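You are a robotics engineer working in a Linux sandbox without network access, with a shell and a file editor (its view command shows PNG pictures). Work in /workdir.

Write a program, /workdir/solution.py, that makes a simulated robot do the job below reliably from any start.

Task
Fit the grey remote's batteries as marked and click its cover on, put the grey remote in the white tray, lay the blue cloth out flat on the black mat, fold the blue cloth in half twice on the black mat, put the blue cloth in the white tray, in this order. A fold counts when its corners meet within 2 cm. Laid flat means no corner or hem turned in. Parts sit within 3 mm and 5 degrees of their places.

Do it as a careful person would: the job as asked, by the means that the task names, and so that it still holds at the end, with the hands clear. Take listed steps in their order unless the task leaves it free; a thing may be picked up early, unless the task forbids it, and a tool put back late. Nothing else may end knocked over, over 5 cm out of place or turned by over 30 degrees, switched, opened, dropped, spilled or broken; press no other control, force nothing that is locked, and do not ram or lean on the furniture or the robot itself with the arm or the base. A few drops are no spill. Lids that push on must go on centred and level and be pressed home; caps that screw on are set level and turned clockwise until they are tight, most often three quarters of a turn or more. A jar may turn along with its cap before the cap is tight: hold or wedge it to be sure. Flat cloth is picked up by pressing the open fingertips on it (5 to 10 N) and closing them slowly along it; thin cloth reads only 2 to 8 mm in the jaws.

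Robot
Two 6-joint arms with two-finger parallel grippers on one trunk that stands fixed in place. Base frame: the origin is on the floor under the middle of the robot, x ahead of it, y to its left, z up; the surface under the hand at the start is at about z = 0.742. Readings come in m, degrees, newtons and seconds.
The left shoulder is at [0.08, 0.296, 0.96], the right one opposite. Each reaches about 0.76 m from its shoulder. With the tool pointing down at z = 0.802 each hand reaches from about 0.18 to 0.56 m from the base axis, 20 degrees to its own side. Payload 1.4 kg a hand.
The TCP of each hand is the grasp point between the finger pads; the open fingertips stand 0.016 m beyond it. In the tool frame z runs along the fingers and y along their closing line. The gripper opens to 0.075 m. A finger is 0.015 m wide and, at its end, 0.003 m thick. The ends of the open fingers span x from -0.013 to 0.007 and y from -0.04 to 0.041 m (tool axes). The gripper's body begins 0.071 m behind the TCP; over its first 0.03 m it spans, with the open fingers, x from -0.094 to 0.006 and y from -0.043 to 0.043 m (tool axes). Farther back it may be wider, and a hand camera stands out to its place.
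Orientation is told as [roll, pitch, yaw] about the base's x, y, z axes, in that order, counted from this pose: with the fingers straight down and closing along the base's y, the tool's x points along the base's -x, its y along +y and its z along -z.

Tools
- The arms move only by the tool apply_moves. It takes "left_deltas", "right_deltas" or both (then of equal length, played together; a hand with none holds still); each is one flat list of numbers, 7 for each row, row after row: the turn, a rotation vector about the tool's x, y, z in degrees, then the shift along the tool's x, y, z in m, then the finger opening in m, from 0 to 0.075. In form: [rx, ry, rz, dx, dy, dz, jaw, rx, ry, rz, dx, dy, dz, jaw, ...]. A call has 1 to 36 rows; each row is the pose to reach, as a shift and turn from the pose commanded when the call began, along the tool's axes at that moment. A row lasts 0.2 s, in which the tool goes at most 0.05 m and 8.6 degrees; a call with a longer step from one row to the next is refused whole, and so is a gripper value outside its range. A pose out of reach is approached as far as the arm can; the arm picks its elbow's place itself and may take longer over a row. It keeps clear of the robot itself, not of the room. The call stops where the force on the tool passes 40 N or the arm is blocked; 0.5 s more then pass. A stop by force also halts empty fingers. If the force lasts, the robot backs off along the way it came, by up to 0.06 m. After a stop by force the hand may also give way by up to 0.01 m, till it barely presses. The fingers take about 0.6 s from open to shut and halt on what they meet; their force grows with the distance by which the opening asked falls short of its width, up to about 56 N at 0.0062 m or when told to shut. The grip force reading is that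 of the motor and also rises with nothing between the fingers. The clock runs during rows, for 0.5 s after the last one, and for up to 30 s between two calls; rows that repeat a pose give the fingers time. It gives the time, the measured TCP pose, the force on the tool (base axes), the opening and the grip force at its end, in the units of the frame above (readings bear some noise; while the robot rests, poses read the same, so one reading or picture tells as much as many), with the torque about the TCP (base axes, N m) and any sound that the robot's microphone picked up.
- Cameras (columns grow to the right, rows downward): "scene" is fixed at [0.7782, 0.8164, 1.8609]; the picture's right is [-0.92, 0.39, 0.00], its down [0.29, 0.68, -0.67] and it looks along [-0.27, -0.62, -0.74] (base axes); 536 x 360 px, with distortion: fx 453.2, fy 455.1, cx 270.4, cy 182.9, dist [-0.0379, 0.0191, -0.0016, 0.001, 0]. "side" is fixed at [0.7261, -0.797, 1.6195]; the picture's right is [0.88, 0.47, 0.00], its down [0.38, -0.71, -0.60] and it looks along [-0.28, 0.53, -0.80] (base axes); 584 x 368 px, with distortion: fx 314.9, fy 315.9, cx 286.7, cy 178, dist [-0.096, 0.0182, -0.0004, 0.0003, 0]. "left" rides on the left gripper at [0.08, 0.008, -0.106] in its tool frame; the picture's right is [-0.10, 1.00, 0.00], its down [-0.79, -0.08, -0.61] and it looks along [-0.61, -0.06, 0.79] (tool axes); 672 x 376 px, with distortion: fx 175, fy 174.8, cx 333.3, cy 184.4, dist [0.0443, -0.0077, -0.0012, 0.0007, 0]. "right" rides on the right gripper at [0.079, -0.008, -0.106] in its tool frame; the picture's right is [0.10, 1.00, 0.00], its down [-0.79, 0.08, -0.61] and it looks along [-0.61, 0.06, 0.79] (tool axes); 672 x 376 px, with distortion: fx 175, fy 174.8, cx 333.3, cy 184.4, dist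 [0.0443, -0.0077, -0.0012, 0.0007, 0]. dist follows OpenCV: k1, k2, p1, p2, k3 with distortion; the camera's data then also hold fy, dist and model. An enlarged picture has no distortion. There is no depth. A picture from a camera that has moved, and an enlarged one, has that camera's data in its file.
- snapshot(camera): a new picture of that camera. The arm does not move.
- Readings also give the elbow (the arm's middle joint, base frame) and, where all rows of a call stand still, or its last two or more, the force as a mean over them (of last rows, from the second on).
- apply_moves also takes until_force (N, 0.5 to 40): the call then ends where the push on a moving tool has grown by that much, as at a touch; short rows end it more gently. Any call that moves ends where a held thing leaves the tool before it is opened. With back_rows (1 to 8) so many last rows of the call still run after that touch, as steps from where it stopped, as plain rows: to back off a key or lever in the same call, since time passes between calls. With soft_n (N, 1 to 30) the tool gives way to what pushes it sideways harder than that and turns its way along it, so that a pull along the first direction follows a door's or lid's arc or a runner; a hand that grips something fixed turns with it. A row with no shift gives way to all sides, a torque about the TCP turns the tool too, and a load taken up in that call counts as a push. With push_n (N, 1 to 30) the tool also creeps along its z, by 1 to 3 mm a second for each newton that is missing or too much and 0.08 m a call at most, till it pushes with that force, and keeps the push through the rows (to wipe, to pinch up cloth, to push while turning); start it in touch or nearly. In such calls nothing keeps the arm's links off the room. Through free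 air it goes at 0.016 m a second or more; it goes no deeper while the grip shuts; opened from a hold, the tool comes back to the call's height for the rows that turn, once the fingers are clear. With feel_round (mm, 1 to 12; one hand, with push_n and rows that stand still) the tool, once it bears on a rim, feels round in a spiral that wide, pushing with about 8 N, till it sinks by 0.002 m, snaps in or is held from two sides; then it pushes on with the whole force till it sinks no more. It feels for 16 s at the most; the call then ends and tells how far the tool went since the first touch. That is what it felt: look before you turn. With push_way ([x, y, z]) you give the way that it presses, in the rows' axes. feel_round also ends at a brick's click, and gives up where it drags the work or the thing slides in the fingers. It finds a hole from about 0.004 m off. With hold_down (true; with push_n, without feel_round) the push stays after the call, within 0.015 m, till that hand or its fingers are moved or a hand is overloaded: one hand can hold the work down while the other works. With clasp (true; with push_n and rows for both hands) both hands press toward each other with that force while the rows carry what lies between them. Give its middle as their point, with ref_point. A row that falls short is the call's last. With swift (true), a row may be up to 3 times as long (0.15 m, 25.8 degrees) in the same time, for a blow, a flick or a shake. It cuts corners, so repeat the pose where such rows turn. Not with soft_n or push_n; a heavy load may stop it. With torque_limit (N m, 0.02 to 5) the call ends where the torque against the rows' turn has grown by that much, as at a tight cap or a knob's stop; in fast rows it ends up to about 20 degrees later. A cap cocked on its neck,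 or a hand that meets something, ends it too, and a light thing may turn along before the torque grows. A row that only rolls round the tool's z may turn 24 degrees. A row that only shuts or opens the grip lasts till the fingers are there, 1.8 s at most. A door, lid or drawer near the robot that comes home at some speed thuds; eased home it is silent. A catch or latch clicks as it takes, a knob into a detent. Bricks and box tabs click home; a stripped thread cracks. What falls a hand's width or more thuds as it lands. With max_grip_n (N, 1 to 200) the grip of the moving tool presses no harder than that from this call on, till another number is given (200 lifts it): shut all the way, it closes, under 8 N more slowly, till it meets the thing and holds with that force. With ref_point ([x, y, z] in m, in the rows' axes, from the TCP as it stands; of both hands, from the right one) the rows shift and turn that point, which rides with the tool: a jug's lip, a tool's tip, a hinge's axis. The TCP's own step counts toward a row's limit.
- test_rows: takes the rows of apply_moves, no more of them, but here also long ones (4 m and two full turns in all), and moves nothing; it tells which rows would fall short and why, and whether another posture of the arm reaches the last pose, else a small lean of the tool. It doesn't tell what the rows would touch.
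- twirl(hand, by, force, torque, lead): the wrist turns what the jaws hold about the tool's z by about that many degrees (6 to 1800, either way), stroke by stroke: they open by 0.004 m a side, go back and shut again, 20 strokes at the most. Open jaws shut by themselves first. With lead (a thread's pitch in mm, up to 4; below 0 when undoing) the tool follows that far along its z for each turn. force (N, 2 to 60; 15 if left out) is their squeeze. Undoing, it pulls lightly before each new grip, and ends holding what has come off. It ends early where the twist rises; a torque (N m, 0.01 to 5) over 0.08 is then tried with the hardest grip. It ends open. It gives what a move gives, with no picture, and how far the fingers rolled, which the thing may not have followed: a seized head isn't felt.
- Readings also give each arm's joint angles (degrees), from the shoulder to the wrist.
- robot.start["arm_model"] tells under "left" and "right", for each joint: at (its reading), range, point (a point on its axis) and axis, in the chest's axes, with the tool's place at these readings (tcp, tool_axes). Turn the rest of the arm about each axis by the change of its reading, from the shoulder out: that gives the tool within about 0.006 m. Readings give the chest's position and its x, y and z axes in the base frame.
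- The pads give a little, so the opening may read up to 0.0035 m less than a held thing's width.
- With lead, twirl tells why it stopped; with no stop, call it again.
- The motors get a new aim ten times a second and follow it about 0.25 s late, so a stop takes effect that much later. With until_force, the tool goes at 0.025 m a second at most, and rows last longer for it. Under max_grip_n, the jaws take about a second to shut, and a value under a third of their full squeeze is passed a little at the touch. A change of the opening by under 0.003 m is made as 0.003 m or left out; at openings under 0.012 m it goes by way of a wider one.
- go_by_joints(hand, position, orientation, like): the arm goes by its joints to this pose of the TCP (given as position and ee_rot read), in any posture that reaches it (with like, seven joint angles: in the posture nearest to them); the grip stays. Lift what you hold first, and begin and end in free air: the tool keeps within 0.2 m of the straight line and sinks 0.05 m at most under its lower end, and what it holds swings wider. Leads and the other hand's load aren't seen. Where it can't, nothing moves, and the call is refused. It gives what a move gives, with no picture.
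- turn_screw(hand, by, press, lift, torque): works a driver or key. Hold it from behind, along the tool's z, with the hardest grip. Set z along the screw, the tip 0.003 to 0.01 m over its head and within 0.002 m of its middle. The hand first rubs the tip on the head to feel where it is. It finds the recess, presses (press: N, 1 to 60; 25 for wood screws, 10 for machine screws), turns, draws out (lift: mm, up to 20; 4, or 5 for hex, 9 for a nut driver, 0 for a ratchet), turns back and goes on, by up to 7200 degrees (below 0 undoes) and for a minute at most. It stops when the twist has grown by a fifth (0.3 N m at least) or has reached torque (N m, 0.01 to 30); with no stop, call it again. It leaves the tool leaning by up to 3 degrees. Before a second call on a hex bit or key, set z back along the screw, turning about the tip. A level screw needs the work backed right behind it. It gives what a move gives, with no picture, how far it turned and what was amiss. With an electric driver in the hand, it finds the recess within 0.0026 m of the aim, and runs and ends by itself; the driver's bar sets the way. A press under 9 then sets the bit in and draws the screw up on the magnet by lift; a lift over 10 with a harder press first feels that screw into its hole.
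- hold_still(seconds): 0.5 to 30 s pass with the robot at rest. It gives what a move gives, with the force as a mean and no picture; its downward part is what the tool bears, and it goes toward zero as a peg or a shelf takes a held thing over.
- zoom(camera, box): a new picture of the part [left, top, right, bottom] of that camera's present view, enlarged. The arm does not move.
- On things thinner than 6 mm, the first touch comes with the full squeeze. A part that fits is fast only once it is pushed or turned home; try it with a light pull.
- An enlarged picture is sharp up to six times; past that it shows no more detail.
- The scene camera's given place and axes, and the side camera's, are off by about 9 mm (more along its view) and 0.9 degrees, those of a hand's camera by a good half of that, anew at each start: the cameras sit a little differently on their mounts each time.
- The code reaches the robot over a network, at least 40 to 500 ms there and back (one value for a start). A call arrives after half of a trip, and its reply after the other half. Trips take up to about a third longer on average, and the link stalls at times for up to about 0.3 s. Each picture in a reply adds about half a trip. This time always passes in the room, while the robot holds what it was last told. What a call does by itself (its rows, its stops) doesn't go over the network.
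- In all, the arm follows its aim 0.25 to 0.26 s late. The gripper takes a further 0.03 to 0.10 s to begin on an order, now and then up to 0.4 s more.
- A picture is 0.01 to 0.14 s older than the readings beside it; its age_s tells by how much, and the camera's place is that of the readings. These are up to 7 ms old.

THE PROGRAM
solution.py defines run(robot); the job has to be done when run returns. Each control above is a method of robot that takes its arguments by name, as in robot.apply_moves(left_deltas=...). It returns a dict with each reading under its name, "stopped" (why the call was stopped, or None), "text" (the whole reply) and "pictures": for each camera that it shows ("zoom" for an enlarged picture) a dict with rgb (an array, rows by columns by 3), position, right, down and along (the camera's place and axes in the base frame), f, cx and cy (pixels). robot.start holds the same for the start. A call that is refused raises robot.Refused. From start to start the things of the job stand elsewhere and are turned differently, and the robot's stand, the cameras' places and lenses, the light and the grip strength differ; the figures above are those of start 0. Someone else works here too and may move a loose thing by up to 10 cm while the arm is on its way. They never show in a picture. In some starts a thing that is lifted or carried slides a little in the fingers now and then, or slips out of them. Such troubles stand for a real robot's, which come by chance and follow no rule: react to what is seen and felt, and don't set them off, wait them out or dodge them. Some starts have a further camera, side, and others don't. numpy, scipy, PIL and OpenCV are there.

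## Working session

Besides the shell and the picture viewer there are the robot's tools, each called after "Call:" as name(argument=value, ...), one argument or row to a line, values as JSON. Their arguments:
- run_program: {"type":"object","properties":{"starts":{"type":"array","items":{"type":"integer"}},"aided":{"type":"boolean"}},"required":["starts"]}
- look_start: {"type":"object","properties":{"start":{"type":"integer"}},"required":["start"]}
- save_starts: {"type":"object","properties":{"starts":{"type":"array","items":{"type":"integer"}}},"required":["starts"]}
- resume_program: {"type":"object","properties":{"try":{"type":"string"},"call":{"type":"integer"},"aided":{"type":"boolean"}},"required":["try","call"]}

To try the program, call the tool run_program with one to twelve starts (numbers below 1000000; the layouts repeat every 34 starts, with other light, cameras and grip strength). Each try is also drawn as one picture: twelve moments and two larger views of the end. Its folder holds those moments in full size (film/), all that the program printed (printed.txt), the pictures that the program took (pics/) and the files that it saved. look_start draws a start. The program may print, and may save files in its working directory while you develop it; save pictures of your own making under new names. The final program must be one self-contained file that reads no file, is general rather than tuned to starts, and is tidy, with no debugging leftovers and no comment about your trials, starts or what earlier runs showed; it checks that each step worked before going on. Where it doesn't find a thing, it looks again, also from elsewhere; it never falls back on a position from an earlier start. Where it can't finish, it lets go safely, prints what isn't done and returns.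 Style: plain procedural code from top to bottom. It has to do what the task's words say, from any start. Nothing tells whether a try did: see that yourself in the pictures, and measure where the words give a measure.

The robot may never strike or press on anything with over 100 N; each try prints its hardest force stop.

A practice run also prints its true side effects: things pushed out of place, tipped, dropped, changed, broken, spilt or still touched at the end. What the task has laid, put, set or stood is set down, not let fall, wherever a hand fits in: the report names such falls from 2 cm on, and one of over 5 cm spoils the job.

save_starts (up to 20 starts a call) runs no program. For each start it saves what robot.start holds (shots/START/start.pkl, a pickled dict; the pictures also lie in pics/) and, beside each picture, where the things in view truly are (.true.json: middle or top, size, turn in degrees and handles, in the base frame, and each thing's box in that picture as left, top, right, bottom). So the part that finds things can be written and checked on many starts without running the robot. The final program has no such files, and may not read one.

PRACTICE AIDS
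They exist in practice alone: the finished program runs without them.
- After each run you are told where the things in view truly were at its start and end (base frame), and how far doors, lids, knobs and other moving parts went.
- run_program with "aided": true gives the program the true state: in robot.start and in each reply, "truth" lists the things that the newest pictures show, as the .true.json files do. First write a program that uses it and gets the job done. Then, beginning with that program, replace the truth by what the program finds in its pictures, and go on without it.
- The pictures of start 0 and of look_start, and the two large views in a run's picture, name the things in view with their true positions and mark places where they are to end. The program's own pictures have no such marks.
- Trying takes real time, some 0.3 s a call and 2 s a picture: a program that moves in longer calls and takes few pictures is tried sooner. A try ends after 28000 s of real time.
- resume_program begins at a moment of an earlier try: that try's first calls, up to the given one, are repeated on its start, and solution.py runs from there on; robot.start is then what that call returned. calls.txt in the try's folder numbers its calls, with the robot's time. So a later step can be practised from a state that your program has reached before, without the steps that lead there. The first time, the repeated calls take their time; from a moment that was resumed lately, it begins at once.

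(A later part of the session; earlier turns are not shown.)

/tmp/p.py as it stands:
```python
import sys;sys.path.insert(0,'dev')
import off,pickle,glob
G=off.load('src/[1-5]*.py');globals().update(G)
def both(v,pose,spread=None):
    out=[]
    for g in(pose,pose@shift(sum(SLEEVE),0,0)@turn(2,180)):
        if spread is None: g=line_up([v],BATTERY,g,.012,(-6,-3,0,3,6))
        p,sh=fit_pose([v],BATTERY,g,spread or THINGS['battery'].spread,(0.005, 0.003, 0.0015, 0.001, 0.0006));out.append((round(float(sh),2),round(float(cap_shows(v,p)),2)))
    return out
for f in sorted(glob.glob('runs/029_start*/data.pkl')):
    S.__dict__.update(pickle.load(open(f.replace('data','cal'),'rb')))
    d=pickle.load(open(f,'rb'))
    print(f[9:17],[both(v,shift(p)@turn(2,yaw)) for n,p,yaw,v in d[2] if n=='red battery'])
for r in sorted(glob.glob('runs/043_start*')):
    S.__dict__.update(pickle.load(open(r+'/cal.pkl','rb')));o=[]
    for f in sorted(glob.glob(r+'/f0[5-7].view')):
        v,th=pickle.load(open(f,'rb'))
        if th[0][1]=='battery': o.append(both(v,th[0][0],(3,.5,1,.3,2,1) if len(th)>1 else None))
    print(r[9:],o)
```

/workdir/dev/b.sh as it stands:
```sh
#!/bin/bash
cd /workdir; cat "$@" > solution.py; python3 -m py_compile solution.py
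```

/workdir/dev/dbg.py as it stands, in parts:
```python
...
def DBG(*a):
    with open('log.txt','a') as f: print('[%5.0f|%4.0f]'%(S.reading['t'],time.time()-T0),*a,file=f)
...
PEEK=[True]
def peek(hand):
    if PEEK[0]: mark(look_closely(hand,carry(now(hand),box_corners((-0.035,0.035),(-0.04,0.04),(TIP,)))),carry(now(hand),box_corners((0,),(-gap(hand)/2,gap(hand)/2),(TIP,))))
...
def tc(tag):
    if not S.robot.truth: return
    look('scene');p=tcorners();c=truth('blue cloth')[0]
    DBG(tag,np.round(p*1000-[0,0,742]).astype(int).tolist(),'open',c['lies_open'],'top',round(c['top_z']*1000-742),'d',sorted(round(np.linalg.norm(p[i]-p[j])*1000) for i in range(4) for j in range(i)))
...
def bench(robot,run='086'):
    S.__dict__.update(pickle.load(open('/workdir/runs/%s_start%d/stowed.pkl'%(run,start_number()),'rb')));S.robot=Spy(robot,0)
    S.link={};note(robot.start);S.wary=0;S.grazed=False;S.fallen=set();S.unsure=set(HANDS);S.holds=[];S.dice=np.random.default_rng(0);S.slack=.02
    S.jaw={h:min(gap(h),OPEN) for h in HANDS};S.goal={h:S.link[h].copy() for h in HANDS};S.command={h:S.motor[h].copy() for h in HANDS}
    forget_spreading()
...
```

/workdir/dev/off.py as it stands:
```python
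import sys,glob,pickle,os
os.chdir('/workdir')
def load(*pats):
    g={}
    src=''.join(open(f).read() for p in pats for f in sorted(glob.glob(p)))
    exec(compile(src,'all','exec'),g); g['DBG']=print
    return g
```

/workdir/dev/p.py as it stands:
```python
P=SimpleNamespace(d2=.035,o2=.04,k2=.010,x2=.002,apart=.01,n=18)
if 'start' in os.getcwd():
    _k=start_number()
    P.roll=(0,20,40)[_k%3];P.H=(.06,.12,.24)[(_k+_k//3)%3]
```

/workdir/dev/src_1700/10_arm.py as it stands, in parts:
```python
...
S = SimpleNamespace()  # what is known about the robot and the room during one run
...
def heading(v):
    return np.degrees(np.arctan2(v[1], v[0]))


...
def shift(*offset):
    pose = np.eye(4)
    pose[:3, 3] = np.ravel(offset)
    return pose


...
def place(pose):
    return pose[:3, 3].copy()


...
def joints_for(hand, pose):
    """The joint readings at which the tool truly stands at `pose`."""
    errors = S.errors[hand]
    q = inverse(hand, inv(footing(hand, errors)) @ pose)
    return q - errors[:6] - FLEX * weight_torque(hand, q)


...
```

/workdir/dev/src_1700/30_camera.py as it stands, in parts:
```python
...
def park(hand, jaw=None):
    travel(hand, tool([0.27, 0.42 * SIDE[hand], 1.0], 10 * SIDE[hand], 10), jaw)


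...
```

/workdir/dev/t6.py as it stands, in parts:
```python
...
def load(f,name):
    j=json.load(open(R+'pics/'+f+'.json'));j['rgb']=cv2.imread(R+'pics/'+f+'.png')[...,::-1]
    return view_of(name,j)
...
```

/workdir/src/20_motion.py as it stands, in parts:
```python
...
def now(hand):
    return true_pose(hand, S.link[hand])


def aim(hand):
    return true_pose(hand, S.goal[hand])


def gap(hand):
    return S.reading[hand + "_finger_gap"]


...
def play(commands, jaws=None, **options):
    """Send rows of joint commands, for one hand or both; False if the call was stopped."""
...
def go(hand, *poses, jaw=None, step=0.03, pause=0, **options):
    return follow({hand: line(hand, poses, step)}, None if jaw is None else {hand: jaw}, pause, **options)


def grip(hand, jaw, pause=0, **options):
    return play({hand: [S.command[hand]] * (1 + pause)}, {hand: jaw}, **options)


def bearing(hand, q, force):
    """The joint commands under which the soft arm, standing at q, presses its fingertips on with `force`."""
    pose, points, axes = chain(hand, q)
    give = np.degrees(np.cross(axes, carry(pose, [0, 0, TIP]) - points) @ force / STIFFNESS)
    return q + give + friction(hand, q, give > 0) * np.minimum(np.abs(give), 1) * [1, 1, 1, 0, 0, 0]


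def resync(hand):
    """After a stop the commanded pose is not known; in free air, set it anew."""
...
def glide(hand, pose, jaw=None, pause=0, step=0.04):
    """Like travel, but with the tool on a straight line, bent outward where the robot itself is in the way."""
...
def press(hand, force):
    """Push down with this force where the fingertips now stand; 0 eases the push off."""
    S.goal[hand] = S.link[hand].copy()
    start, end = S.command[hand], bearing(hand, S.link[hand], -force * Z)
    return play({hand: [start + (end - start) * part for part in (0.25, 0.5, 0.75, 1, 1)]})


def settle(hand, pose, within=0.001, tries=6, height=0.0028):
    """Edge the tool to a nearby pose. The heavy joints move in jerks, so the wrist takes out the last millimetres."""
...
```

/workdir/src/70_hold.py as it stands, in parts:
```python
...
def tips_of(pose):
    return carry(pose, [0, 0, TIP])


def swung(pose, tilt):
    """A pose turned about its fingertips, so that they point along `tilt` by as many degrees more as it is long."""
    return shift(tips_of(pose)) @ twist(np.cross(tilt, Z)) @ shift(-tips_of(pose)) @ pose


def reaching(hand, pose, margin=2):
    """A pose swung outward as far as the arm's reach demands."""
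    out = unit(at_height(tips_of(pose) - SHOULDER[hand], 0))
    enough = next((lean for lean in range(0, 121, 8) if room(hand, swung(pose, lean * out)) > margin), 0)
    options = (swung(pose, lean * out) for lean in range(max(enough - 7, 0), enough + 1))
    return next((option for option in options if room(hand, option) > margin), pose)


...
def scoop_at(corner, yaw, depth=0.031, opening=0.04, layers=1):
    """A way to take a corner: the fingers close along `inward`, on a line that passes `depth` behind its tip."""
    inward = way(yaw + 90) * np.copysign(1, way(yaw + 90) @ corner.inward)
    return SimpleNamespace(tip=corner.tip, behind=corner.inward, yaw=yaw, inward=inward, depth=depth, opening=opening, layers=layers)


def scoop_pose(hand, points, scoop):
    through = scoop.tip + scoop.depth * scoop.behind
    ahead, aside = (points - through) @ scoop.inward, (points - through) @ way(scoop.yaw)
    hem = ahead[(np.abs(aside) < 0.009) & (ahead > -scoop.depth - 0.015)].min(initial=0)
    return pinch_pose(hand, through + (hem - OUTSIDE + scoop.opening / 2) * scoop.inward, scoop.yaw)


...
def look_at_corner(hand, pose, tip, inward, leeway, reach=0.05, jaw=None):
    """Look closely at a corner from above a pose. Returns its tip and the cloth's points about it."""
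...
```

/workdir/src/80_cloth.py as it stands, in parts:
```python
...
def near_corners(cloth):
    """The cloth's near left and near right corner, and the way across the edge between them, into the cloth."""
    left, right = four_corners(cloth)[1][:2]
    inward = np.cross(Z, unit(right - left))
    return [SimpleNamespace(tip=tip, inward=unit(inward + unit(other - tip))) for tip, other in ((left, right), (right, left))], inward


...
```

View /workdir/view/a.png

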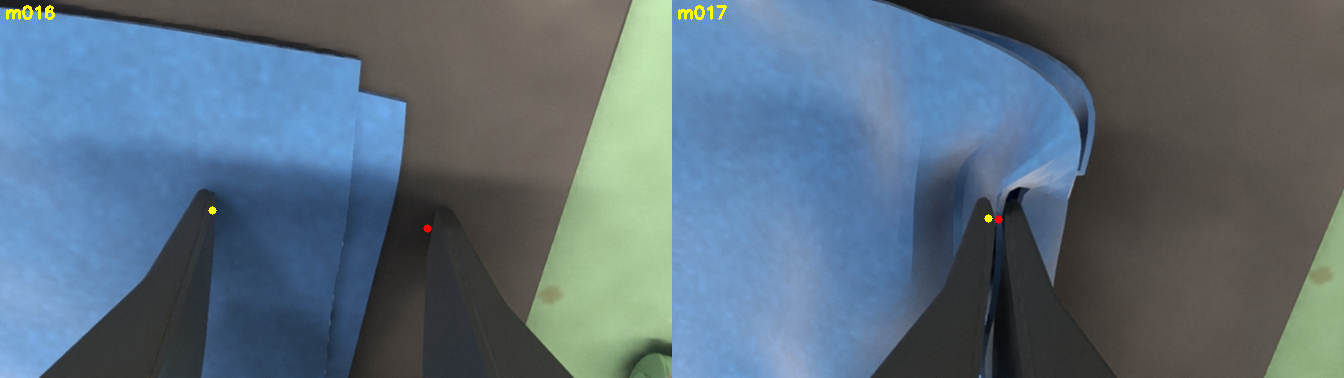

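```bash
cd /workdir; for d in runs/09[2-9]_* runs/10[0-8]_*; do n=$(grep -c "  hem " $d/log.txt 2>/dev/null); [ "${n:-0}" -gt 0 ] && { echo "== $d"; grep -B3 -A3 "  hem " $d/log.txt | grep -E "nip right|behind|lifted" | sed -e 's/np.float64//g' | cut -c12-170; }; done | head -150
```

```text
== runs/092_start22
]   nip right 0.04 gap 0.0023 -21/22 dz0.6 -1/23 dz0.9 16/21 dz0.3
== runs/095_start18
]   nip right 0.04 gap 0.0018 in -3 up -3
== runs/096_start22
]   nip right 0.045 gap 0.0039 in 0 up -1
]   behind [0.   0.   0.25] [1. 0. 1.]
] lifted [[386, -16, 109], [346, -203, 14], [340, -205, 1], [375, -1, 117]] open 0.38 top 122 d [14, 20, 213, 222, 228, 237]
== runs/099_start22
]   nip right 0.04 gap 0.0026 in 2 up -2
]   behind [0.   0.   0.07] [1. 0. 1.]
] lifted [[386, -16, 116], [346, -199, 15], [341, -201, 1], [386, 11, 115]] open 0.4 top 116 d [15, 27, 213, 222, 236, 245]
== runs/101_start37
]   nip right 0.04 gap 0.0023 in 5 up -2
]   behind [0.   0.   0.33] [0. 1. 1.]
] lifted [[350, -12, 111], [340, -26, 103], [318, -187, 28], [333, -202, 9]] open 0.37 top 114 d [19, 28, 179, 196, 200, 216]
== runs/101_start38
]   nip right 0.04 gap 0.0019 in -1 up 3
]   behind [0.   0.   0.29] [0. 1. 1.]
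] lifted [[328, 27, 100], [341, 12, 120], [295, -178, 1], [311, -195, 5]] open 0.39 top 120 d [24, 28, 228, 229, 238, 241]
== runs/101_start40
]   nip right 0.04 gap 0.0043 in 1 up -2
]   behind [0.   0.   0.03] [0. 1. 1.]
] lifted [[332, -53, 103], [329, -49, 115], [320, -252, 2], [336, -262, 4]] open 0.37 top 118 d [13, 19, 223, 231, 233, 240]
== runs/101_start41
]   nip right 0.04 gap 0.003 in 1 up -2
]   behind [0.   0.   0.29] [0. 1. 1.]
] lifted [[338, -1, 107], [345, -22, 115], [330, -196, 5], [345, -198, 1]] open 0.37 top 119 d [16, 24, 206, 210, 220, 224]
== runs/101_start42
]   nip right 0.04 gap 0.0024 in -11 up -1
]   behind [1.   0.   0.94] [1. 0. 1.]
] lifted [[328, 99, 5], [345, -14, 109], [327, -187, 18], [342, -198, 19]] open 0.45 top 115 d [19, 155, 196, 205, 286, 298]
]   nip right 0.04 gap 0.0027 in -4 up -1
]   behind [0.   0.   0.13] [1. 0. 1.]
] lifted [[337, 19, 103], [350, -6, 109], [328, -186, 18], [343, -197, 18]] open 0.38 top 118 d [19, 29, 203, 212, 222, 232]
== runs/101_start44
]   nip right 0.04 gap 0.0067 in -4 up -1
]   behind [0.94 0.   0.74] [1. 0. 1.]
] lifted [[380, -14, 126], [378, -214, 6], [373, -223, 6], [364, 78, 1]] open 0.41 top 126 d [10, 156, 233, 241, 292, 301]
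]   nip right 0.04 gap 0.0065 in -6 up -1
]   behind [0.68 0.   0.69] [1. 0. 1.]
] lifted [[379, -35, 125], [360, -202, 4], [373, -223, 6], [365, 79, 1]] open 0.41 top 125 d [25, 169, 207, 223, 281, 302]
== runs/105_start22
]   nip right 0.04 gap 0.0026 in 5 up -2 [(3.3), (5.7), (4.7), (5.5), (4.2), (4.8)]
]   behind [0. 0. 0.] [1. 0. 1.]
] lifted [[363, -21, 108], [357, -225, 14], [354, -226, 1], [363, -16, 107]] open 0.37 top 113 d [5, 13, 225, 229, 231, 235]
== runs/106_start45
]   nip right 0.04 gap 0.0022 in 0 up -1 [(2.3), (1.6), (1.3), (3.8), (-0.8), (1.8)]
]   behind [0.   1.   0.94] [0. 1. 1.]
] lifted [[361, 30, 9], [377, -94, 117], [350, -275, 14], [358, -280, 5]] open 0.45 top 117 d [13, 165, 210, 218, 305, 310]
]   nip right 0.04 gap 0.0028 in 3 up -1 [(1.9), (2.5), (3.5), (3.6), (-2.3), (1.6)]
]   behind [0.   0.   0.11] [0. 1. 1.]
] lifted [[366, -67, 114], [357, -99, 105], [348, -274, 13], [358, -280, 5]] open 0.36 top 123 d [14, 34, 198, 207, 231, 239]
== runs/106_start50
]   nip right 0.04 gap 0.0027 in 1 up -3 [(1.3), (1.4), (1.3), (2.0), (1.8), (2.6)]
]   behind [0.   0.   0.17] [0. 1. 1.]
] lifted [[343, -258, 16], [340, -256, 2], [339, -60, 110], [341, -73, 107]] open 0.37 top 113 d [13, 14, 206, 211, 219, 224]
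== runs/106_start51
]   nip right 0.04 gap 0.0026 in 2 up -1 [(1.9), (1.3), (2.2), (2.7), (0.8), (3.0)]
]   behind [0.   0.01 0.1 ] [1.   0.02 1.  ]
] lifted [[336, -23, 104], [322, -207, 17], [328, -216, 2], [333, -17, 108]] open 0.37 top 114 d [8, 18, 204, 211, 218, 226]
== runs/106_start54
]   nip right 0.04 gap 0.0032 in 2 up -2 [(2.9), (2.4), (3.1), (2.9), (3.2), (2.5)]
]   behind [0.   0.   0.11] [0. 1. 1.]
] lifted [[347, -41, 113], [328, -19, 118], [335, -233, 6], [321, -225, 8]] open 0.35 top 124 d [16, 29, 214, 221, 234, 242]
== runs/106_start56
]   nip right 0.04 gap 0.0039 in 3 up -1 [(2.3), (2.7), (3.3), (3.2), (1.9), (4.7)]
]   behind [0. 0. 0.] [1. 0. 1.]
] lifted [[375, 4, 112], [378, 2, 116], [351, -191, 14], [352, -198, 1]] open 0.37 top 116 d [5, 15, 220, 220, 232, 232]
== runs/106_start57
]   nip right 0.04 gap 0.0044 in 1 up -1 [(3.3), (1.8), (3.2), (2.7), (3.9), (3.8)]
]   behind [0.   0.13 0.07] [1.   0.38 1.  ]
] lifted [[324, 68, 116], [333, 57, 114], [325, -147, 7], [325, -146, 5]] open 0.38 top 116 d [2, 14, 231, 231, 241, 241]
== runs/107_start60
]   nip right 0.04 gap 0.0018 in -0 up -3 [(2.1), (1.5), (0.4), (-6.3), (-2.6), (1.1)]
]   behind [0. 1.] [0. 1.]
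] lifted [[340, -265, 2], [345, -263, 10], [332, -57, 112], [329, 44, 12]] open 0.46 top 112 d [10, 142, 230, 235, 307, 309]
== runs/107_start61
]   nip right 0.04 gap 0.002 in 2 up -1 [(3.3), (3.4), (4.2), (1.7), (-0.9), (2.1)]
]   behind [0.   0.95 1.  ] [0. 1. 1.]
] lifted [[332, 7, 116], [307, 117, 20], [326, -183, 11], [411, -152, 7]] open 0.43 top 120 d [90, 148, 209, 217, 289, 301]
]   nip right 0.04 gap 0.0023 in 1 up -1 [(2.0), (3.2), (3.6), (1.7), (-2.8), (2.4)]
]   behind [0. 1. 1.] [0. 1. 1.]
] lifted [[337, 10, 114], [300, 122, 17], [326, -183, 11], [410, -149, 6]] open 0.43 top 121 d [90, 152, 206, 219, 293, 306]
]   nip right 0.04 gap 0.0026 in 9 up -1 [(2.4), (2.1), (0.0), (-6.8), (6.4), (6.2)]
]   behind [0. 1. 1.] [0. 1. 1.]
] lifted [[348, 16, 113], [298, 121, 15], [326, -183, 11], [404, -146, 6]] open 0.43 top 113 d [86, 152, 203, 225, 288, 305]
== runs/107_start62
]   nip right 0.04 gap 0.0019 in 2 up -1 [(2.2), (1.6), (2.9), (1.4), (2.0), (3.1)]
]   behind [0.   0.96] [0. 1.]
] lifted [[353, -66, 115], [327, 37, 6], [340, -277, 1], [344, -282, 5]] open 0.48 top 115 d [8, 152, 240, 243, 314, 319]
]   nip right 0.04 gap 0.0026 in 1 up -1 [(1.8), (1.4), (1.8), (2.6), (2.5), (2.4)]
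]   behind [0.   0.19] [0. 1.]
] lifted [[358, -73, 109], [339, -76, 113], [341, -277, 1], [341, -275, 5]] open 0.38 top 119 d [4, 20, 226, 228, 230, 232]
== runs/107_start63
]   nip right 0.04 gap 0.0022 in -7 up -2 [(1.8), (1.1), (-1.2), (-3.5), (-6.0), (-5.3)]
]   behind [0.   0.   0.11] [1. 1. 1.]
] lifted [[331, -66, 111], [340, -54, 112], [350, -276, 1], [366, -278, 3]] open 0.34 top 114 d [15, 16, 238, 241, 248, 251]
== runs/107_start64
]   nip right 0.04 gap 0.002 in -5 up -1 [(2.3), (1.7), (-0.1), (-4.7), (-10.8), (-5.1)]
]   behind [0. 0. 0.] [0.21 1.   1.  ]
] lifted [[342, 9, 115], [332, -21, 115], [333, -223, 7], [331, -223, 1]] open 0.38 top 115 d [6, 32, 229, 232, 257, 260]
== runs/107_start65
]   nip right 0.04 gap 0.0015 in -0 up -1 [(2.1), (1.5), (1.7), (1.6), (-3.2), (1.2)]
]   behind [0.   0.   0.98] [0. 1. 1.]
] lifted [[370, 1, 59], [379, -236, 4], [363, -246, 4], [399, -33, 102]] open 0.38 top 106 d [19, 62, 225, 236, 243, 253]
== runs/107_start66
]   nip right 0.04 gap 0.0035 in 4 up 0 [(1.7), (1.7), (2.0), (2.3), (-0.1), (3.8)]
]   behind [0. 0. 0.] [1. 1. 1.]
] lifted [[340, 2, 104], [352, -25, 114], [332, -193, 4], [344, -209, 15]] open 0.36 top 120 d [23, 31, 201, 209, 218, 229]
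== runs/107_start67
]   nip right 0.04 gap 0.0018 in 4 up -2 [(2.4), (1.5), (3.6), (1.9), (-3.3), (3.5)]
]   behind [0.   1.   0.97] [0. 1. 1.]
] lifted [[394, -268, 2], [379, -267, 6], [375, 50, 1], [395, -38, 111]] open 0.44 top 116 d [16, 142, 252, 255, 317, 319]
]   nip right 0.04 gap 0.0018 in 4 up -2 [(2.3), (2.4), (2.8), (4.5), (-0.5), (2.2)]
]   behind [0.   0.96 0.84] [0. 1. 1.]
] lifted [[394, -268, 2], [378, -267, 4], [370, 45, 2], [397, -70, 127]] open 0.43 top 127 d [16, 172, 233, 234, 312, 314]
]   nip right 0.04 gap 0.0018 in 6 up -2 [(2.0), (1.6), (2.5), (0.4), (0.1), (6.9)]
]   behind [0.   0.85 0.74] [0. 1. 1.]
] lifted [[390, -260, 3], [378, -268, 3], [369, 41, 1], [399, -53, 125]] open 0.44 top 125 d [14, 158, 240, 248, 302, 309]
== runs/107_start68
]   nip right 0.04 gap 0.003 in 3 up -2 [(2.5), (2.6), (3.2), (3.8), (1.1), (3.4)]
]   behind [0. 0. 0.] [1. 0. 1.]
] lifted [[347, -11, 113], [342, -14, 112], [334, -202, 9], [331, -205, 11]] open 0.37 top 113 d [5, 6, 214, 216, 218, 220]
]   nip right 0.04 gap 0.0025 in 0 up -2 [(2.0), (1.4), (2.0), (2.2), (2.5), (2.4)]
]   behind [0.   0.   0.01] [1. 0. 1.]
] lifted [[328, -207, 7], [333, -205, 4], [342, -2, 108], [358, -4, 107]] open 0.37 top 126 d [6, 16, 227, 228, 228, 229]
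== runs/107_start69
]   nip right 0.04 gap 0.0028 in 1 up -1 [(2.6), (2.1), (1.7), (1.8), (-2.5), (0.2)]
]   behind [0.   0.   0.15] [1. 0. 1.]
] lifted [[334, -9, 104], [342, 7, 103], [327, -207, 8], [332, -205, 17]] open 0.37 top 110 d [10, 18, 214, 220, 229, 235]
]   nip right 0.04 gap 0.0018 in 2 up -1 [(2.0), (1.7), (0.9), (-2.0), (2.0), (1.7)]
]   behind [1.   0.   0.83] [1. 0. 1.]
] lifted [[324, -215, 5], [329, -202, 12], [334, -13, 109], [328, 95, 1]] open 0.46 top 109 d [16, 153, 213, 227, 297, 310]
== runs/107_start70
]   nip right 0.04 gap 0.0022 in -8 up 1 [(2.3), (1.7), (-4.1), (-9.0), (-3.9), (-4.5)]
]   behind [0.   0.   0.44] [1. 1. 1.]
] lifted [[336, -38, 113], [335, -3, 107], [329, -233, 1], [325, -217, 4]] open 0.39 top 116 d [17, 36, 210, 225, 238, 253]
== runs/107_start71
]   nip right 0.04 gap 0.0019 in 2 up -2 [(2.4), (2.1), (1.6), (-6.9), (-1.0), (3.5)]
]   behind [0.   1.   0.94] [0. 1. 1.]
] lifted [[334, 118, 4], [323, 11, 116], [310, -194, 9], [307, -190, 1]] open 0.47 top 116 d [9, 155, 232, 232, 309, 313]
]   nip right 0.04 gap 0.0019 in -1 up -2 [(2.1), (2.1), (2.2), (-1.5), (1.7), (1.4)]
]   behind [0.   1.   0.91] [0. 1. 1.]
] lifted [[332, 117, 6], [333, 13, 107], [309, -193, 9], [307, -190, 1]] open 0.47 top 114 d [9, 145, 229, 231, 308, 311]
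]   nip right 0.04 gap 0.0033 in 1 up -2 [(1.8), (2.6), (2.8), (3.0), (0.3), (3.3)]
]   behind [0. 0. 0.] [0. 1. 1.]
] lifted [[320, 29, 113], [332, 10, 110], [290, -175, 9], [307, -190, 1]] open 0.39 top 121 d [23, 24, 215, 229, 231, 246]
]   nip right 0.04 gap 0.0019 in 4 up -2 [(2.4), (2.6), (0.9), (-7.6), (4.5), (5.8)]
]   behind [0.   0.   0.67] [0. 1. 1.]
```

```bash
cd /workdir; cat src/20_motion.py
```

```text
# ---------------------------------------------------------------- motion

def read_pose(hand):
    pose = shift(S.reading[hand + "_position"])
    pose[:3, :3] = Rotation.from_euler("xyz", S.reading[hand + "_ee_rot"], degrees=True).as_matrix()
    return pose @ turn(1, 180)


def note_joints(hand, pose):
    """Keep the motor angles, and the link angles that trail them by the backlash."""
    q = inverse(hand, pose)
    S.motor[hand] = np.delete(S.reading[hand + "_joint angles"], 2) if np.isnan(q).any() or q[2] < 22 else q
    S.link[hand] = np.clip(S.link.get(hand, S.motor[hand]), S.motor[hand] - PLAY, S.motor[hand] + PLAY)


def listen(reply):
    S.heard += [line for line in reply["text"].lower().splitlines() if line.startswith("heard")]
    return reply


def note(reply):
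    S.reading = listen(reply)
    for hand in HANDS:
        note_joints(hand, read_pose(hand))
    return reply


def now(hand):
    return true_pose(hand, S.link[hand])


def aim(hand):
    return true_pose(hand, S.goal[hand])


def gap(hand):
    return S.reading[hand + "_finger_gap"]


def rest(seconds):
    note(S.robot.hold_still(seconds=seconds))


def line(hand, poses, step=0.03):
    """Joint angles along straight lines from the present aim through the poses."""
    path, start = [], aim(hand)
    for pose in poses:
        count = int(np.ceil(max(np.linalg.norm(place(pose) - place(start)) / step,
                                np.linalg.norm(twist_of(inv(start) @ pose)) / 7, 1e-6)))
        path += [between(start, pose, k / count) for k in range(1, count + 1)]
        start = pose
    return track(hand, path)


def track(hand, poses):
    if min(room(hand, pose) for pose in poses) < 1:
        raise Failed(f"the {hand} hand cannot reach {np.round(place(poses[-1]), 3)}")
    return [joints_for(hand, pose) for pose in poses]


def with_friction(hand, path):
    """Commands that lead each joint by its friction, on the side to which it is going."""
    commands, last = [], S.link[hand]
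    lead = np.clip(S.command[hand] - last, friction(hand, last, False), friction(hand, last, True))
    for q in path:
        going = np.abs(q - last) > 0.06
        lead = np.where(going, friction(hand, q, q > last), lead)
        last = np.where(going, q, last)
        commands.append(np.clip(last + lead, JOINT_LOW, JOINT_HIGH - 0.5))
    return commands


def rows_needed(hand, start, end):
    """Into how many rows an even change of the joint angles must be cut."""
    for count in range(1, 200):
        poses = [forward(hand, q) for q in np.linspace(start, end, count + 1)]
        steps = (inv(a) @ b for a, b in zip(poses, poses[1:]))
        if all(np.linalg.norm(place(step)) < 0.047 and np.linalg.norm(twist_of(step)) < 8.3 for step in steps):
            return count
    raise Failed("a pose is out of reach")


def play(commands, jaws=None, **options):
    """Send rows of joint commands, for one hand or both; False if the call was stopped."""
    if any(np.isnan(rows).any() for rows in commands.values()):
        raise Failed("a pose is out of reach")
    count = max(len(rows) for rows in commands.values())
    rows = {hand: [] for hand in commands}
    last = {hand: S.command[hand] for hand in commands}
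    for k in range(count):
        goal = {hand: path[min(k, len(path) - 1)] for hand, path in commands.items()}
        parts = max(rows_needed(hand, last[hand], goal[hand]) for hand in commands)
        for hand in commands:
            jaw = (jaws or {}).get(hand, S.jaw[hand])
            jaw = jaw[min(k, len(jaw) - 1)] if np.ndim(jaw) else jaw
            rows[hand] += [(last[hand] + (goal[hand] - last[hand]) * n / parts, jaw) for n in range(1, parts + 1)]
        last = goal
    for first in range(0, len(rows[hand]), 36):
        deltas = {}
        for hand in commands:
            back = inv(forward(hand, S.command[hand]))
            steps = [(back @ forward(hand, q), jaw) for q, jaw in rows[hand][first:first + 36]]
            deltas[hand + "_deltas"] = [float(v) for step, jaw in steps for v in (*twist_of(step), *place(step), jaw)]
        try:
            reply = note(S.robot.apply_moves(**deltas, **options))
        except S.robot.Refused as refusal:
            raise Failed(f"a move was refused: {refusal}") from refusal
        for hand in commands:
            S.command[hand], S.jaw[hand] = rows[hand][first:first + 36][-1]
        if reply["stopped"] or "short" in reply["text"]:
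            S.grazed |= "robot's body" in reply["text"]
            for hand in HANDS if reply["stopped"] else commands:  # a stop drops what both arms were told
                S.command[hand], S.goal[hand] = S.motor[hand].copy(), S.link[hand].copy()
                S.unsure.add(hand)
            return False
    return True


def follow(paths, jaws=None, pause=0, **options):
    """Move along joint paths, then stand for `pause` rows."""
    commands = {hand: with_friction(hand, path) for hand, path in paths.items()}
    for hand, path in paths.items():
        S.goal[hand] = path[-1]
    return play({hand: rows + rows[-1:] * pause for hand, rows in commands.items()}, jaws, **options)


def go(hand, *poses, jaw=None, step=0.03, pause=0, **options):
    return follow({hand: line(hand, poses, step)}, None if jaw is None else {hand: jaw}, pause, **options)


def grip(hand, jaw, pause=0, **options):
    return play({hand: [S.command[hand]] * (1 + pause)}, {hand: jaw}, **options)


def bearing(hand, q, force):
    """The joint commands under which the soft arm, standing at q, presses its fingertips on with `force`."""
    pose, points, axes = chain(hand, q)
    give = np.degrees(np.cross(axes, carry(pose, [0, 0, TIP]) - points) @ force / STIFFNESS)
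    return q + give + friction(hand, q, give > 0) * np.minimum(np.abs(give), 1) * [1, 1, 1, 0, 0, 0]


def resync(hand):
    """After a stop the commanded pose is not known; in free air, set it anew."""
    if hand in S.unsure:
        pose = forward(hand, S.command[hand])
        angles = Rotation.from_matrix((pose @ turn(1, 180))[:3, :3]).as_euler("xyz", degrees=True)
        try:
            note(S.robot.go_by_joints(hand=hand, position=place(pose).tolist(), orientation=angles.tolist()))
            S.unsure.discard(hand)
        except S.robot.Refused:
            pass


def swing(hand, *poses, step=0.04):
    """Joint angles from the present aim through the poses, evenly in every joint."""
    path = [S.goal[hand]]
    for end in track(hand, poses):
        far = np.linalg.norm(place(forward(hand, end)) - place(forward(hand, path[-1])))
        path += list(np.linspace(path[-1], end, int(max(far / step, np.abs(end - path[-1]).max() / 7.5)) + 2)[1:])
    return path[1:]


def together(paths):
    """Joint paths drawn out to the same length."""
    count = max(len(path) for path in paths.values())
    parts = np.arange(1, count + 1) / count
    return {hand: list(np.column_stack([np.interp(parts * len(path), range(len(path) + 1), angles) for angles in np.transpose([S.goal[hand], *path])]))
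            for hand, path in paths.items()}


def travel(hand, pose, jaw=None, pause=0):
    """Swing to a pose through free air."""
    resync(hand)
    if not follow({hand: swing(hand, pose)}, None if jaw is None else {hand: jaw}, pause):
        raise Failed(f"the {hand} arm was stopped on its way")


def glide(hand, pose, jaw=None, pause=0, step=0.04):
    """Like travel, but with the tool on a straight line, bent outward where the robot itself is in the way."""
    resync(hand)
    path, start = swing(hand, pose, step=step), place(aim(hand))
    for k, q in enumerate(path[:-1]):
        station = moved_to(true_pose(hand, q), start + (place(pose) - start) * (k + 1) / len(path))
        options_here = (shift(out, 0, out / 3) @ station for out in np.arange(0, 0.09, 0.015))
        path[k] = next((joints_for(hand, option) for option in options_here if reachable(hand, option, 1)), q)
    if not follow({hand: path}, None if jaw is None else {hand: jaw}, pause):
        raise Failed(f"the {hand} hand was stopped on its way")


def fingertips(hand):
    return carry(aim(hand), [0, 0, TIP])


def rise(hand, height, jaw=None):
    """Lift the fingertips to at least this height, giving way toward the shoulder at the end of the reach."""
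    start = aim(hand)
    up = max(height - fingertips(hand)[2], 0)
    inward = unit(at_height(SHOULDER[hand] - place(start), 0))
    for back in np.arange(0, 0.12, 0.01):
        pose = shift(up * Z + back * inward) @ start
        if room(hand, pose) > 1.5:
            return go(hand, pose, jaw=jaw, step=0.025) if up else True
    return False


def press(hand, force):
    """Push down with this force where the fingertips now stand; 0 eases the push off."""
    S.goal[hand] = S.link[hand].copy()
    start, end = S.command[hand], bearing(hand, S.link[hand], -force * Z)
    return play({hand: [start + (end - start) * part for part in (0.25, 0.5, 0.75, 1, 1)]})


def settle(hand, pose, within=0.001, tries=6, height=0.0028):
    """Edge the tool to a nearby pose. The heavy joints move in jerks, so the wrist takes out the last millimetres."""
    for _ in range(tries):
        q, off = S.link[hand], place(pose) - place(now(hand))
        turned = twist_of(pose @ inv(now(hand)))
        if np.hypot(*off[:2]) < within and abs(off[2]) < height and np.linalg.norm(turned) < 1.5:
            return True
        if np.hypot(*off[:2]) > 0.004 or abs(off[2]) > height or np.linalg.norm(turned[:2]) > 1.5:
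            step = track(hand, [pose])[0] - q
            step[np.abs(step) < [0.1, 0.25, 0.25, 0.15, 0.15, 0.3]] = 0
        else:
            tcp, points, axes = chain(hand, q)
            effect = np.column_stack([np.cross(axes, place(tcp) - points)[:, :2], axes[:, 2] * 0.03])[3:]
            step = np.r_[0, 0, 0, np.degrees(np.linalg.solve(effect.T, [*off[:2], np.radians(turned[2]) * 0.03]))]
            step[np.abs(step) < [0, 0, 0, 0.08, 0.08, 0.3]] = 0
        sign, lag = np.sign(step), S.command[hand] - q
        lead = sign * np.maximum(sign * lag, 0.7 * np.abs(friction(hand, q, step > 0)))
        S.goal[hand] = q + step
        if not play({hand: [np.where(sign, q + 0.9 * step + lead, S.command[hand])] * 2}):
            return False
    return False


def begin(robot):
    S.__dict__.clear()
    S.robot, S.heard, S.unsure, S.wary, S.grazed = robot, [], set(HANDS), 0, False
    S.motor, S.link, S.lens, S.mount, S.fixed, S.tint = {}, {}, {}, {}, {}, {}
    S.errors = {hand: ERROR_MEAN.copy() for hand in HANDS}
    note(robot.start)
    S.jaw = {hand: min(gap(hand), OPEN) for hand in HANDS}
    S.goal = {hand: S.link[hand].copy() for hand in HANDS}
    S.command = {hand: S.motor[hand].copy() for hand in HANDS}
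    for name, picture in robot.start["pictures"].items():
        S.lens[name], S.tint[name] = lens_of(picture), np.ones(3, np.float32)
        if name in HANDS:
            S.mount[name] = inv(read_pose(name)) @ given_pose(picture)
        else:
            S.fixed[name] = given_pose(picture)
```

```bash
cd /workdir; for d in runs/09[2-9]_* runs/10[0-8]_*; do n=$(grep -c "nip right 0.075" $d/log.txt 2>/dev/null); [ "${n:-0}" -gt 0 ] && { echo "== $d"; grep -B4 -A5 "nip right 0.075" $d/log.txt | grep -E "now|nip right|behind|lifted|depth" | sed -e 's/np.float64//g' | cut -c13-150; }; done | head -120
```

```text
== runs/099_start22
 now [[329, -201, 5], [344, -205, 2], [341, -201, 1], [335, -202, 6]] open 0.26 top 18 d [5, 6, 8, 10, 13, 16]
   nip right 0.075 gap 0.0055 in 0 up -3
   depth 26
   behind [1. 0. 0.] [1. 1. 1.]
 lifted [[372, -168, 122], [381, -168, 108], [383, -165, 91], [380, -169, 120]] open 0.15 top 129 d [8, 12, 17, 17, 29, 33]
== runs/101_start37
   now [[356, -202, 14], [341, -206, 8], [322, -208, 18], [327, -209, 1]] open 0.27 top 35 d [16, 17, 18, 22, 33, 35]
   nip right 0.075 gap 0.0046 in 0 up -3
   depth 18
   behind [0.   0.52 0.  ] [1.   0.52 1.  ]
 lifted [[377, -159, 108], [369, -169, 111], [356, -177, 107], [363, -181, 93]] open 0.17 top 119 d [13, 16, 16, 22, 28, 30]
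== runs/101_start38
   now [[323, -187, 9], [324, -179, 9], [294, -178, 1], [311, -195, 5]] open 0.25 top 28 d [8, 15, 21, 24, 31, 31]
   nip right 0.075 gap 0.0035 in 0 up -3
   depth 14
   behind [0. 0. 0.] [1. 1. 1.]
 lifted [[354, -147, 107], [359, -143, 104], [341, -154, 105], [341, -156, 102]] open 0.16 top 116 d [4, 7, 15, 17, 21, 22]
== runs/101_start40
   now [[333, -250, 9], [328, -255, 3], [326, -266, 1], [334, -263, 2]] open 0.25 top 32 d [9, 9, 10, 11, 15, 19]
   nip right 0.075 gap 0.0051 in 0 up -2
   depth 26
   behind [0.   0.45 0.  ] [1. 1. 1.]
 lifted [[379, -213, 125], [370, -221, 112], [362, -229, 109], [371, -223, 110]] open 0.16 top 125 d [3, 11, 12, 18, 20, 28]
== runs/101_start41
   now [[341, -193, 18], [352, -180, 7], [320, -204, 3], [345, -198, 1]] open 0.26 top 40 d [18, 20, 20, 26, 28, 40]
   nip right 0.075 gap 0.004 in 0 up -3
   depth 24
   behind [0.   0.18 0.  ] [1. 1. 1.]
 lifted [[383, -160, 115], [391, -151, 107], [366, -173, 112], [377, -166, 92]] open 0.16 top 125 d [14, 22, 24, 25, 25, 34]
== runs/105_start22
   nip right 0.075 gap 0.0044 in 0 up -3 [(0.0), (0.0), (0.0), (0.0), (0.0), (0.0), (0.0), (0.0), (0.0), (0.0), (0.0), (0.0)]
   depth 22
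   behind [1. 0. 0.] [1. 1. 1.]
 lifted [[400, -184, 120], [400, -183, 115], [391, -187, 104], [394, -183, 116]] open 0.15 top 127 d [5, 6, 7, 13, 15, 19]
== runs/106_start45
   now [[358, -267, 7], [354, -282, 9], [350, -281, 8], [358, -281, 4]] open 0.25 top 29 d [4, 6, 9, 14, 16, 16]
   nip right 0.075 gap 0.0048 in 0 up -3 [(0.0), (0.0), (0.0), (0.0), (0.0), (0.0), (0.0), (0.0), (0.0), (0.0), (0.0), (0.0)]
   depth 22
   behind [0.   0.93 0.  ] [1. 1. 1.]
 lifted [[395, -235, 128], [388, -241, 119], [385, -244, 111], [396, -238, 111]] open 0.15 top 128 d [9, 12, 13, 13, 17, 22]
== runs/106_start50
   nip right 0.075 gap 0.0051 in 0 up -4 [(0.0), (0.0), (0.0), (0.0), (0.0), (0.0), (0.0), (0.0), (0.0), (0.0), (0.0), (0.0)]
   depth 22
   behind [0. 1. 0.] [1. 1. 1.]
 lifted [[381, -214, 117], [371, -220, 105], [376, -216, 138], [374, -220, 118]] open 0.16 top 138 d [9, 13, 17, 20, 22, 34]
== runs/106_start54
   nip right 0.075 gap 0.0047 in 0 up -3 [(0.0), (0.0), (0.0), (0.0), (0.0), (0.0), (0.0), (0.0), (0.0), (0.0), (0.0), (0.0)]
   depth 20
   behind [0. 1. 0.] [1. 1. 1.]
 lifted [[372, -191, 108], [368, -195, 114], [369, -192, 104], [368, -192, 114]] open 0.15 top 125 d [3, 5, 7, 8, 10, 10]
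== runs/106_start56
   now [[353, -195, 8], [355, -204, 10], [347, -196, 5], [352, -198, 1]] open 0.26 top 21 d [7, 7, 8, 9, 11, 12]
   nip right 0.075 gap 0.0048 in 0 up -3 [(0.0), (0.0), (0.0), (0.0), (0.0), (0.0), (0.0), (0.0), (0.0), (0.0), (0.0), (0.0)]
   depth 20
   behind [0. 0. 0.] [1. 1. 1.]
 lifted [[392, -162, 124], [390, -163, 113], [398, -154, 118], [387, -168, 100]] open 0.16 top 124 d [11, 12, 13, 14, 25, 26]
== runs/106_start57
   now [[334, -143, 14], [334, -148, 17], [325, -148, 7], [325, -146, 4]] open 0.26 top 17 d [4, 6, 12, 13, 14, 16]
   nip right 0.075 gap 0.0048 in 0 up -2 [(0.0), (0.0), (0.0), (0.0), (0.0), (0.0), (0.0), (0.0), (0.0), (0.0), (0.0), (0.0)]
   depth 24
   behind [1. 0. 0.] [1. 1. 1.]
 lifted [[375, -97, 133], [375, -99, 121], [372, -106, 118], [364, -94, 98]] open 0.16 top 133 d [8, 12, 18, 25, 26, 37]
== runs/107_start62
   now [[350, -290, 6], [339, -275, 5], [340, -277, 1], [351, -283, 4]] open 0.26 top 28 d [5, 7, 13, 14, 17, 19]
   nip right 0.075 gap 0.0019 in 0 up -3 [(0.0), (0.0), (0.0), (0.0), (0.0), (0.0), (0.0), (0.0), (0.0), (0.0), (0.0), (0.0)]
 lifted [[358, -285, 4], [348, -270, 4], [346, -275, 1], [357, -280, 3]] open 0.14 top 154 d [5, 6, 12, 13, 16, 18]
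== runs/107_start63
   nip right 0.075 gap 0.0028 in 0 up -4 [(0.0), (0.0), (0.0), (0.0), (0.0), (0.0), (0.0), (0.0), (0.0), (0.0), (0.0), (0.0)]
 lifted [[352, -275, 6], [366, -275, 16], [352, -276, 1], [379, -276, 2]] open 0.19 top 98 d [5, 17, 19, 21, 27, 27]
== runs/107_start64
   nip right 0.075 gap 0.0027 in 0 up -3 [(0.0), (0.0), (0.0), (0.0), (0.0), (0.0), (0.0), (0.0), (0.0), (0.0), (0.0), (0.0)]
 lifted [[364, -215, 6], [359, -217, 4], [344, -223, 3], [341, -220, 1]] open 0.13 top 155 d [5, 6, 16, 18, 22, 24]
== runs/107_start65
   nip right 0.075 gap 0.0022 in 0 up -3 [(0.0), (0.0), (0.0), (0.0), (0.0), (0.0), (0.0), (0.0), (0.0), (0.0), (0.0), (0.0)]
 lifted [[332, -229, 112], [352, -275, 87], [351, -262, 63], [334, -314, 109]] open 0.12 top 271 d [27, 49, 56, 62, 72, 85]
== runs/107_start66
   nip right 0.075 gap 0.0035 in 0 up -1 [(0.0), (0.0), (0.0), (0.0), (0.0), (0.0), (0.0), (0.0), (0.0), (0.0), (0.0), (0.0)]
 lifted [[327, -185, 1], [349, -203, 10], [359, -196, 2], [355, -208, 11]] open 0.13 top 152 d [8, 15, 16, 30, 33, 37]
== runs/107_start68
   nip right 0.075 gap 0.0021 in 0 up -4 [(0.0), (0.0), (0.0), (0.0), (0.0), (0.0), (0.0), (0.0), (0.0), (0.0), (0.0), (0.0)]
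 lifted [[342, -203, 11], [339, -201, 8], [335, -204, 7], [330, -206, 9]] open 0.2 top 104 d [5, 5, 6, 8, 10, 13]
== runs/107_start69
   nip right 0.075 gap 0.0024 in 0 up -3 [(0.0), (0.0), (0.0), (0.0), (0.0), (0.0), (0.0), (0.0), (0.0), (0.0), (0.0), (0.0)]
 lifted [[295, -262, 105], [284, -257, 122], [284, -240, 74], [279, -257, 86]] open 0.11 top 279 d [21, 21, 25, 36, 40, 51]
== runs/107_start71
   nip right 0.075 gap 0.0033 in 0 up -4 [(0.0), (0.0), (0.0), (0.0), (0.0), (0.0), (0.0), (0.0), (0.0), (0.0), (0.0), (0.0)]
 lifted [[313, -160, 4], [319, -175, 13], [307, -171, 5], [317, -182, 1]] open 0.14 top 153 d [13, 14, 15, 15, 18, 23]
```

```bash
cd /workdir; sed -n 1,140p src/10_arm.py
```

```text
"""Fit the remote's batteries and cover, then spread, fold and stow the cloth.

Poses are 4 x 4 matrices in the base frame, lengths are metres and angles degrees.
"""
from itertools import islice, permutations, product, takewhile
from types import SimpleNamespace

import cv2
import numpy as np
from scipy.ndimage import map_coordinates
from scipy.optimize import least_squares
from scipy.spatial.transform import Rotation

HANDS = ("left", "right")
SIDE = {"left": 1, "right": -1}
OTHER = {"left": "right", "right": "left"}
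X, Y, Z = np.eye(3)

MAT_Z = 0.742
TABLE_Z = 0.740
MAT_SIZE = 0.42
TIP = 0.016  # the fingertips stand this far beyond the TCP
OPEN = 0.075

S = SimpleNamespace()  # what is known about the robot and the room during one run


class Failed(Exception):
    """A step cannot be done as planned."""


MISHAPS = Failed, ValueError, IndexError, cv2.error  # a picture that shows nothing of use also upsets the sums


# ---------------------------------------------------------------- geometry

def unit(v):
    return np.asarray(v, float) / (np.linalg.norm(v, axis=-1, keepdims=True) + 1e-12)


def wrap(angle, period=360):
    return (angle + period / 2) % period - period / 2


def heading(v):
    return np.degrees(np.arctan2(v[1], v[0]))


def way(angle):
    return np.array([np.cos(np.radians(angle)), np.sin(np.radians(angle)), 0.0])


def at_height(point, z):
    return np.array([point[0], point[1], z])


def shift(*offset):
    pose = np.eye(4)
    pose[:3, 3] = np.ravel(offset)
    return pose


def turn(axis, angle):
    """Rotation about the x (0), y (1) or z (2) axis."""
    c, s = np.cos(np.radians(angle)), np.sin(np.radians(angle))
    i, j = (axis + 1) % 3, (axis + 2) % 3
    pose = np.eye(4)
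    pose[i, i], pose[i, j], pose[j, i], pose[j, j] = c, -s, s, c
    return pose


def twist(vector):
    pose = np.eye(4)
    pose[:3, :3] = cv2.Rodrigues(np.radians(np.asarray(vector, float)))[0]
    return pose


def twist_of(pose):
    return Rotation.from_matrix(pose[:3, :3]).as_rotvec(degrees=True)


def nudge(step):
    """Pose from three shifts in mm and a rotation vector in degrees."""
    return shift(np.asarray(step[:3]) / 1000) @ twist(step[3:6])


def inv(pose):
    return np.linalg.inv(pose)


def carry(pose, points):
    return np.asarray(points) @ pose[:3, :3].T + pose[:3, 3]


def place(pose):
    return pose[:3, 3].copy()


def yaw_of(pose):
    return heading(pose[:3, 0])


def moved_to(pose, point):
    return shift(point - place(pose)) @ pose


def between(a, b, part):
    turned = a @ twist(twist_of(inv(a) @ b) * part)
    return moved_to(turned, place(a) + (place(b) - place(a)) * part)


def tool(point, yaw=0.0, lean=0.0, towards=None):
    """Tool pose with the fingers down, their tips swung by `lean` in the direction `towards`."""
    axis = np.cross(way(yaw if towards is None else towards), Z)
    return shift(point) @ twist(axis * lean) @ turn(2, yaw) @ turn(1, 180)


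def by_tips(pose):
    """The TCP pose that puts the fingertips where `pose` is."""
    return pose @ shift(0, 0, -TIP)


# ---------------------------------------------------------------- kinematics

SHOULDER = {hand: np.array([0.06, 0.3 * SIDE[hand], 0.96]) for hand in HANDS}
UPPER_ARM, FOREARM, WRIST, HAND = 0.264, (-0.06, 0.245), 0.074, np.array([0.044, 0, 0.1663])
PLATFORM = np.array([[-0.1, -0.44, 0.805], [0.165, 0.44, 0.86]])  # the slab that carries the arms
JOINT_LOW = np.array([-148, -88, 27, -88, 2, -118.0])
JOINT_HIGH = np.array([173, 118, 175, 88, 178, 118.0])
LINK_MASS = (1.2, 0.9, 0.45, 0.4, 0.7)
FLEX = np.array([0, 0.04, 0, 0.33, 0.85, 0.15])  # degrees per N m of load
PLAY = np.array([0.14, 0.03, 0.02, 0.04, 0.07, 0.05])  # backlash between motor and link
STIFFNESS = np.array([80, 80, 80, 10, 10, 10.0])  # N m per radian
FRICTION = np.array([[-0.3, -0.75, -0.9, -0.6, -0.45, -0.5], [0.3, 0.22, 0.45, 0.6, 0.45, 0.5]])  # degrees of lag, down and up
LOAD_FRICTION = np.array([0, 0.11, 0, 0, 0, 0])  # and more per N m of load


def chain(hand, q):
    """Tool pose, and each joint's point and axis, at the joint angles q."""
    side = SIDE[hand]
```

```bash
cd /workdir
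cat > dev/x.py <<'E'
def popq():
    L=open('/workdir/dev/queue.txt').read().split('\n');open('/workdir/dev/queue.txt','w').write('\n'.join(L[1:]));DBG('SETTING',L[0]);P.__dict__.update(eval('dict(%s)'%L[0]))
def nip2(hand, pose, opening, inward, layers):
    def closed_to(jaw, up=0.0):
        roll = np.degrees(np.arctan(P.t / max(jaw + 0.003, P.cap)))
        return reaching(hand, shift(inward * (opening - jaw) / 2 + up * Z) @ swung(pose, roll * inward))
    glide(hand, closed_to(opening, 0.06), opening)
    go(hand, closed_to(opening, 0.012), step=0.012, pause=1)
    settle(hand, closed_to(opening, 0.012), 0.002, 2, 0.004)
    go(hand, closed_to(opening, -0.003), step=0.005, pause=1)
    press(hand, P.F); peek(hand)
    start = S.link[hand].copy(); drifts = []
    origin = place(now(hand)) - place(closed_to(opening))
    def note_():
        n=now(hand);d=(tips_of(n) - origin - tips_of(closed_to(gap(hand))));ya=n[:3,1]*np.sign(n[:3,1]@inward)
        drifts.append('%d:%.1f/z%.1f/r%.1f/f%.0f'%(gap(hand)*1000,d@inward*1000,d[2]*1000,np.degrees(np.arcsin(ya[2])),S.reading[hand+'_finger_force']))
    note_(); DBG('pitch %.1f'%np.degrees(np.arcsin(now(hand)[2,0])))
    for jaw in (*np.arange(opening - P.st, 0.011, -P.st), 0.006, 0):
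        push = bearing(hand, start, P.b * inward - P.F * Z) - joints_for(hand, closed_to(opening))
        play({hand: [joints_for(hand, closed_to(jaw)) + push]}, {hand: jaw}, max_grip_n=200)
        note_();peek(hand)
    grip(hand, 0, max_grip_n=45)
    met = tips_of(now(hand))
    press(hand, 0)
    go(hand, closed_to(0, 0.012), step=0.006)
    resync(hand); DBG('  nip', 'gap', gap(hand), *drifts)
    return met
@guard
def run(robot):
    bench(robot,'107');PEEK[0]=False
    P.__dict__.update(F=8,b=4.5,t=.0026,cap=.025,st=.005,o2=.04);popq()
    cloth=pickle.load(open('/workdir/runs/120_start71/s013.sv','rb'))[0];tc('now')
    (left, right), inward = near_corners(cloth)
    park('left')
    scoop = scoop_at(left, heading(inward), P.d2, P.o2, 2)
    pose = scoop_pose('right', cloth.points, scoop)
    scoop.tip, points = look_at_corner('right', pose, scoop.tip, scoop.behind, .02, 0.04 + scoop.depth, scoop.opening)
    pose = scoop_pose('right', points, scoop);PEEK[0]=True
    nip2('right',pose,scoop.opening,scoop.inward,2);tc('taken')
    go('right',shift(0,-.03,.06)@aim('right'),step=.02);peek('right');tc('lifted')
E
printf "F=8\nF=16\n" > dev/queue.txt; dev/b.sh src/[1-9]*.py dev/dbg.py dev/p.py dev/x.py; grep -n "STATE f1" runs/120_start71/log.txt; sed -n 317,321p runs/120_start71/calls.txt | cut -c1-100
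```

```text
30:[  465| 223] STATE f1 call 89
317 465.4 s zoom
318 465.6 s zoom
319 466.3 s snapshot
320 468.8 s apply_moves
321 471.0 s apply_moves
```

Call:
resume_program(
  try="120_start71",
  call=319,
  aided=true,
)

```text
start 71: the program ran to its end; ended at 496 s after 32 calls; force stops 0; side effects: hb cloth is still touched; picture: runs/121_start71/film.png
truly, at the start (base frame, m): grey remote middle [0.436, 0.326, 0.751], turned -77.0 degrees; red battery middle [0.387, 0.179, 0.747], turned -101.0 degrees; red battery middle [0.33, 0.211, 0.747], turned 83.0 degrees; battery cover middle [0.448, 0.161, 0.747], turned 85.0 degrees; white tray top [0.464, -0.469, 0.744], turned -98.0 degrees; blue cloth middle [0.659, 0.265, 0.759], its own corners [[0.579, 0.303, 0.741], [0.588, 0.209, 0.741], [0.729, 0.256, 0.741], [0.651, 0.355, 0.741]], 25% lying open; black mat top [0.486, -0.08, 0.742], turned -90.0 degrees; battery rest middle [0.319, 0.3, 0.745], turned -90.0 degrees
truly, at the end (base frame, m): grey remote middle [0.436, 0.326, 0.751], turned -77.0 degrees; red battery middle [0.387, 0.179, 0.747], turned -101.0 degrees; red battery middle [0.33, 0.211, 0.747], turned 83.0 degrees; battery cover middle [0.448, 0.161, 0.747], turned 85.0 degrees; white tray top [0.464, -0.469, 0.744], turned -98.0 degrees; blue cloth middle [0.392, -0.06, 0.753], its own corners [[0.328, 0.096, 0.744], [0.332, 0.049, 0.817], [0.307, -0.196, 0.755], [0.33, -0.216, 0.743]], 48% lying open; black mat top [0.486, -0.08, 0.742], turned -90.0 degrees; battery rest middle [0.319, 0.3, 0.745], turned -90.0 degrees
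```

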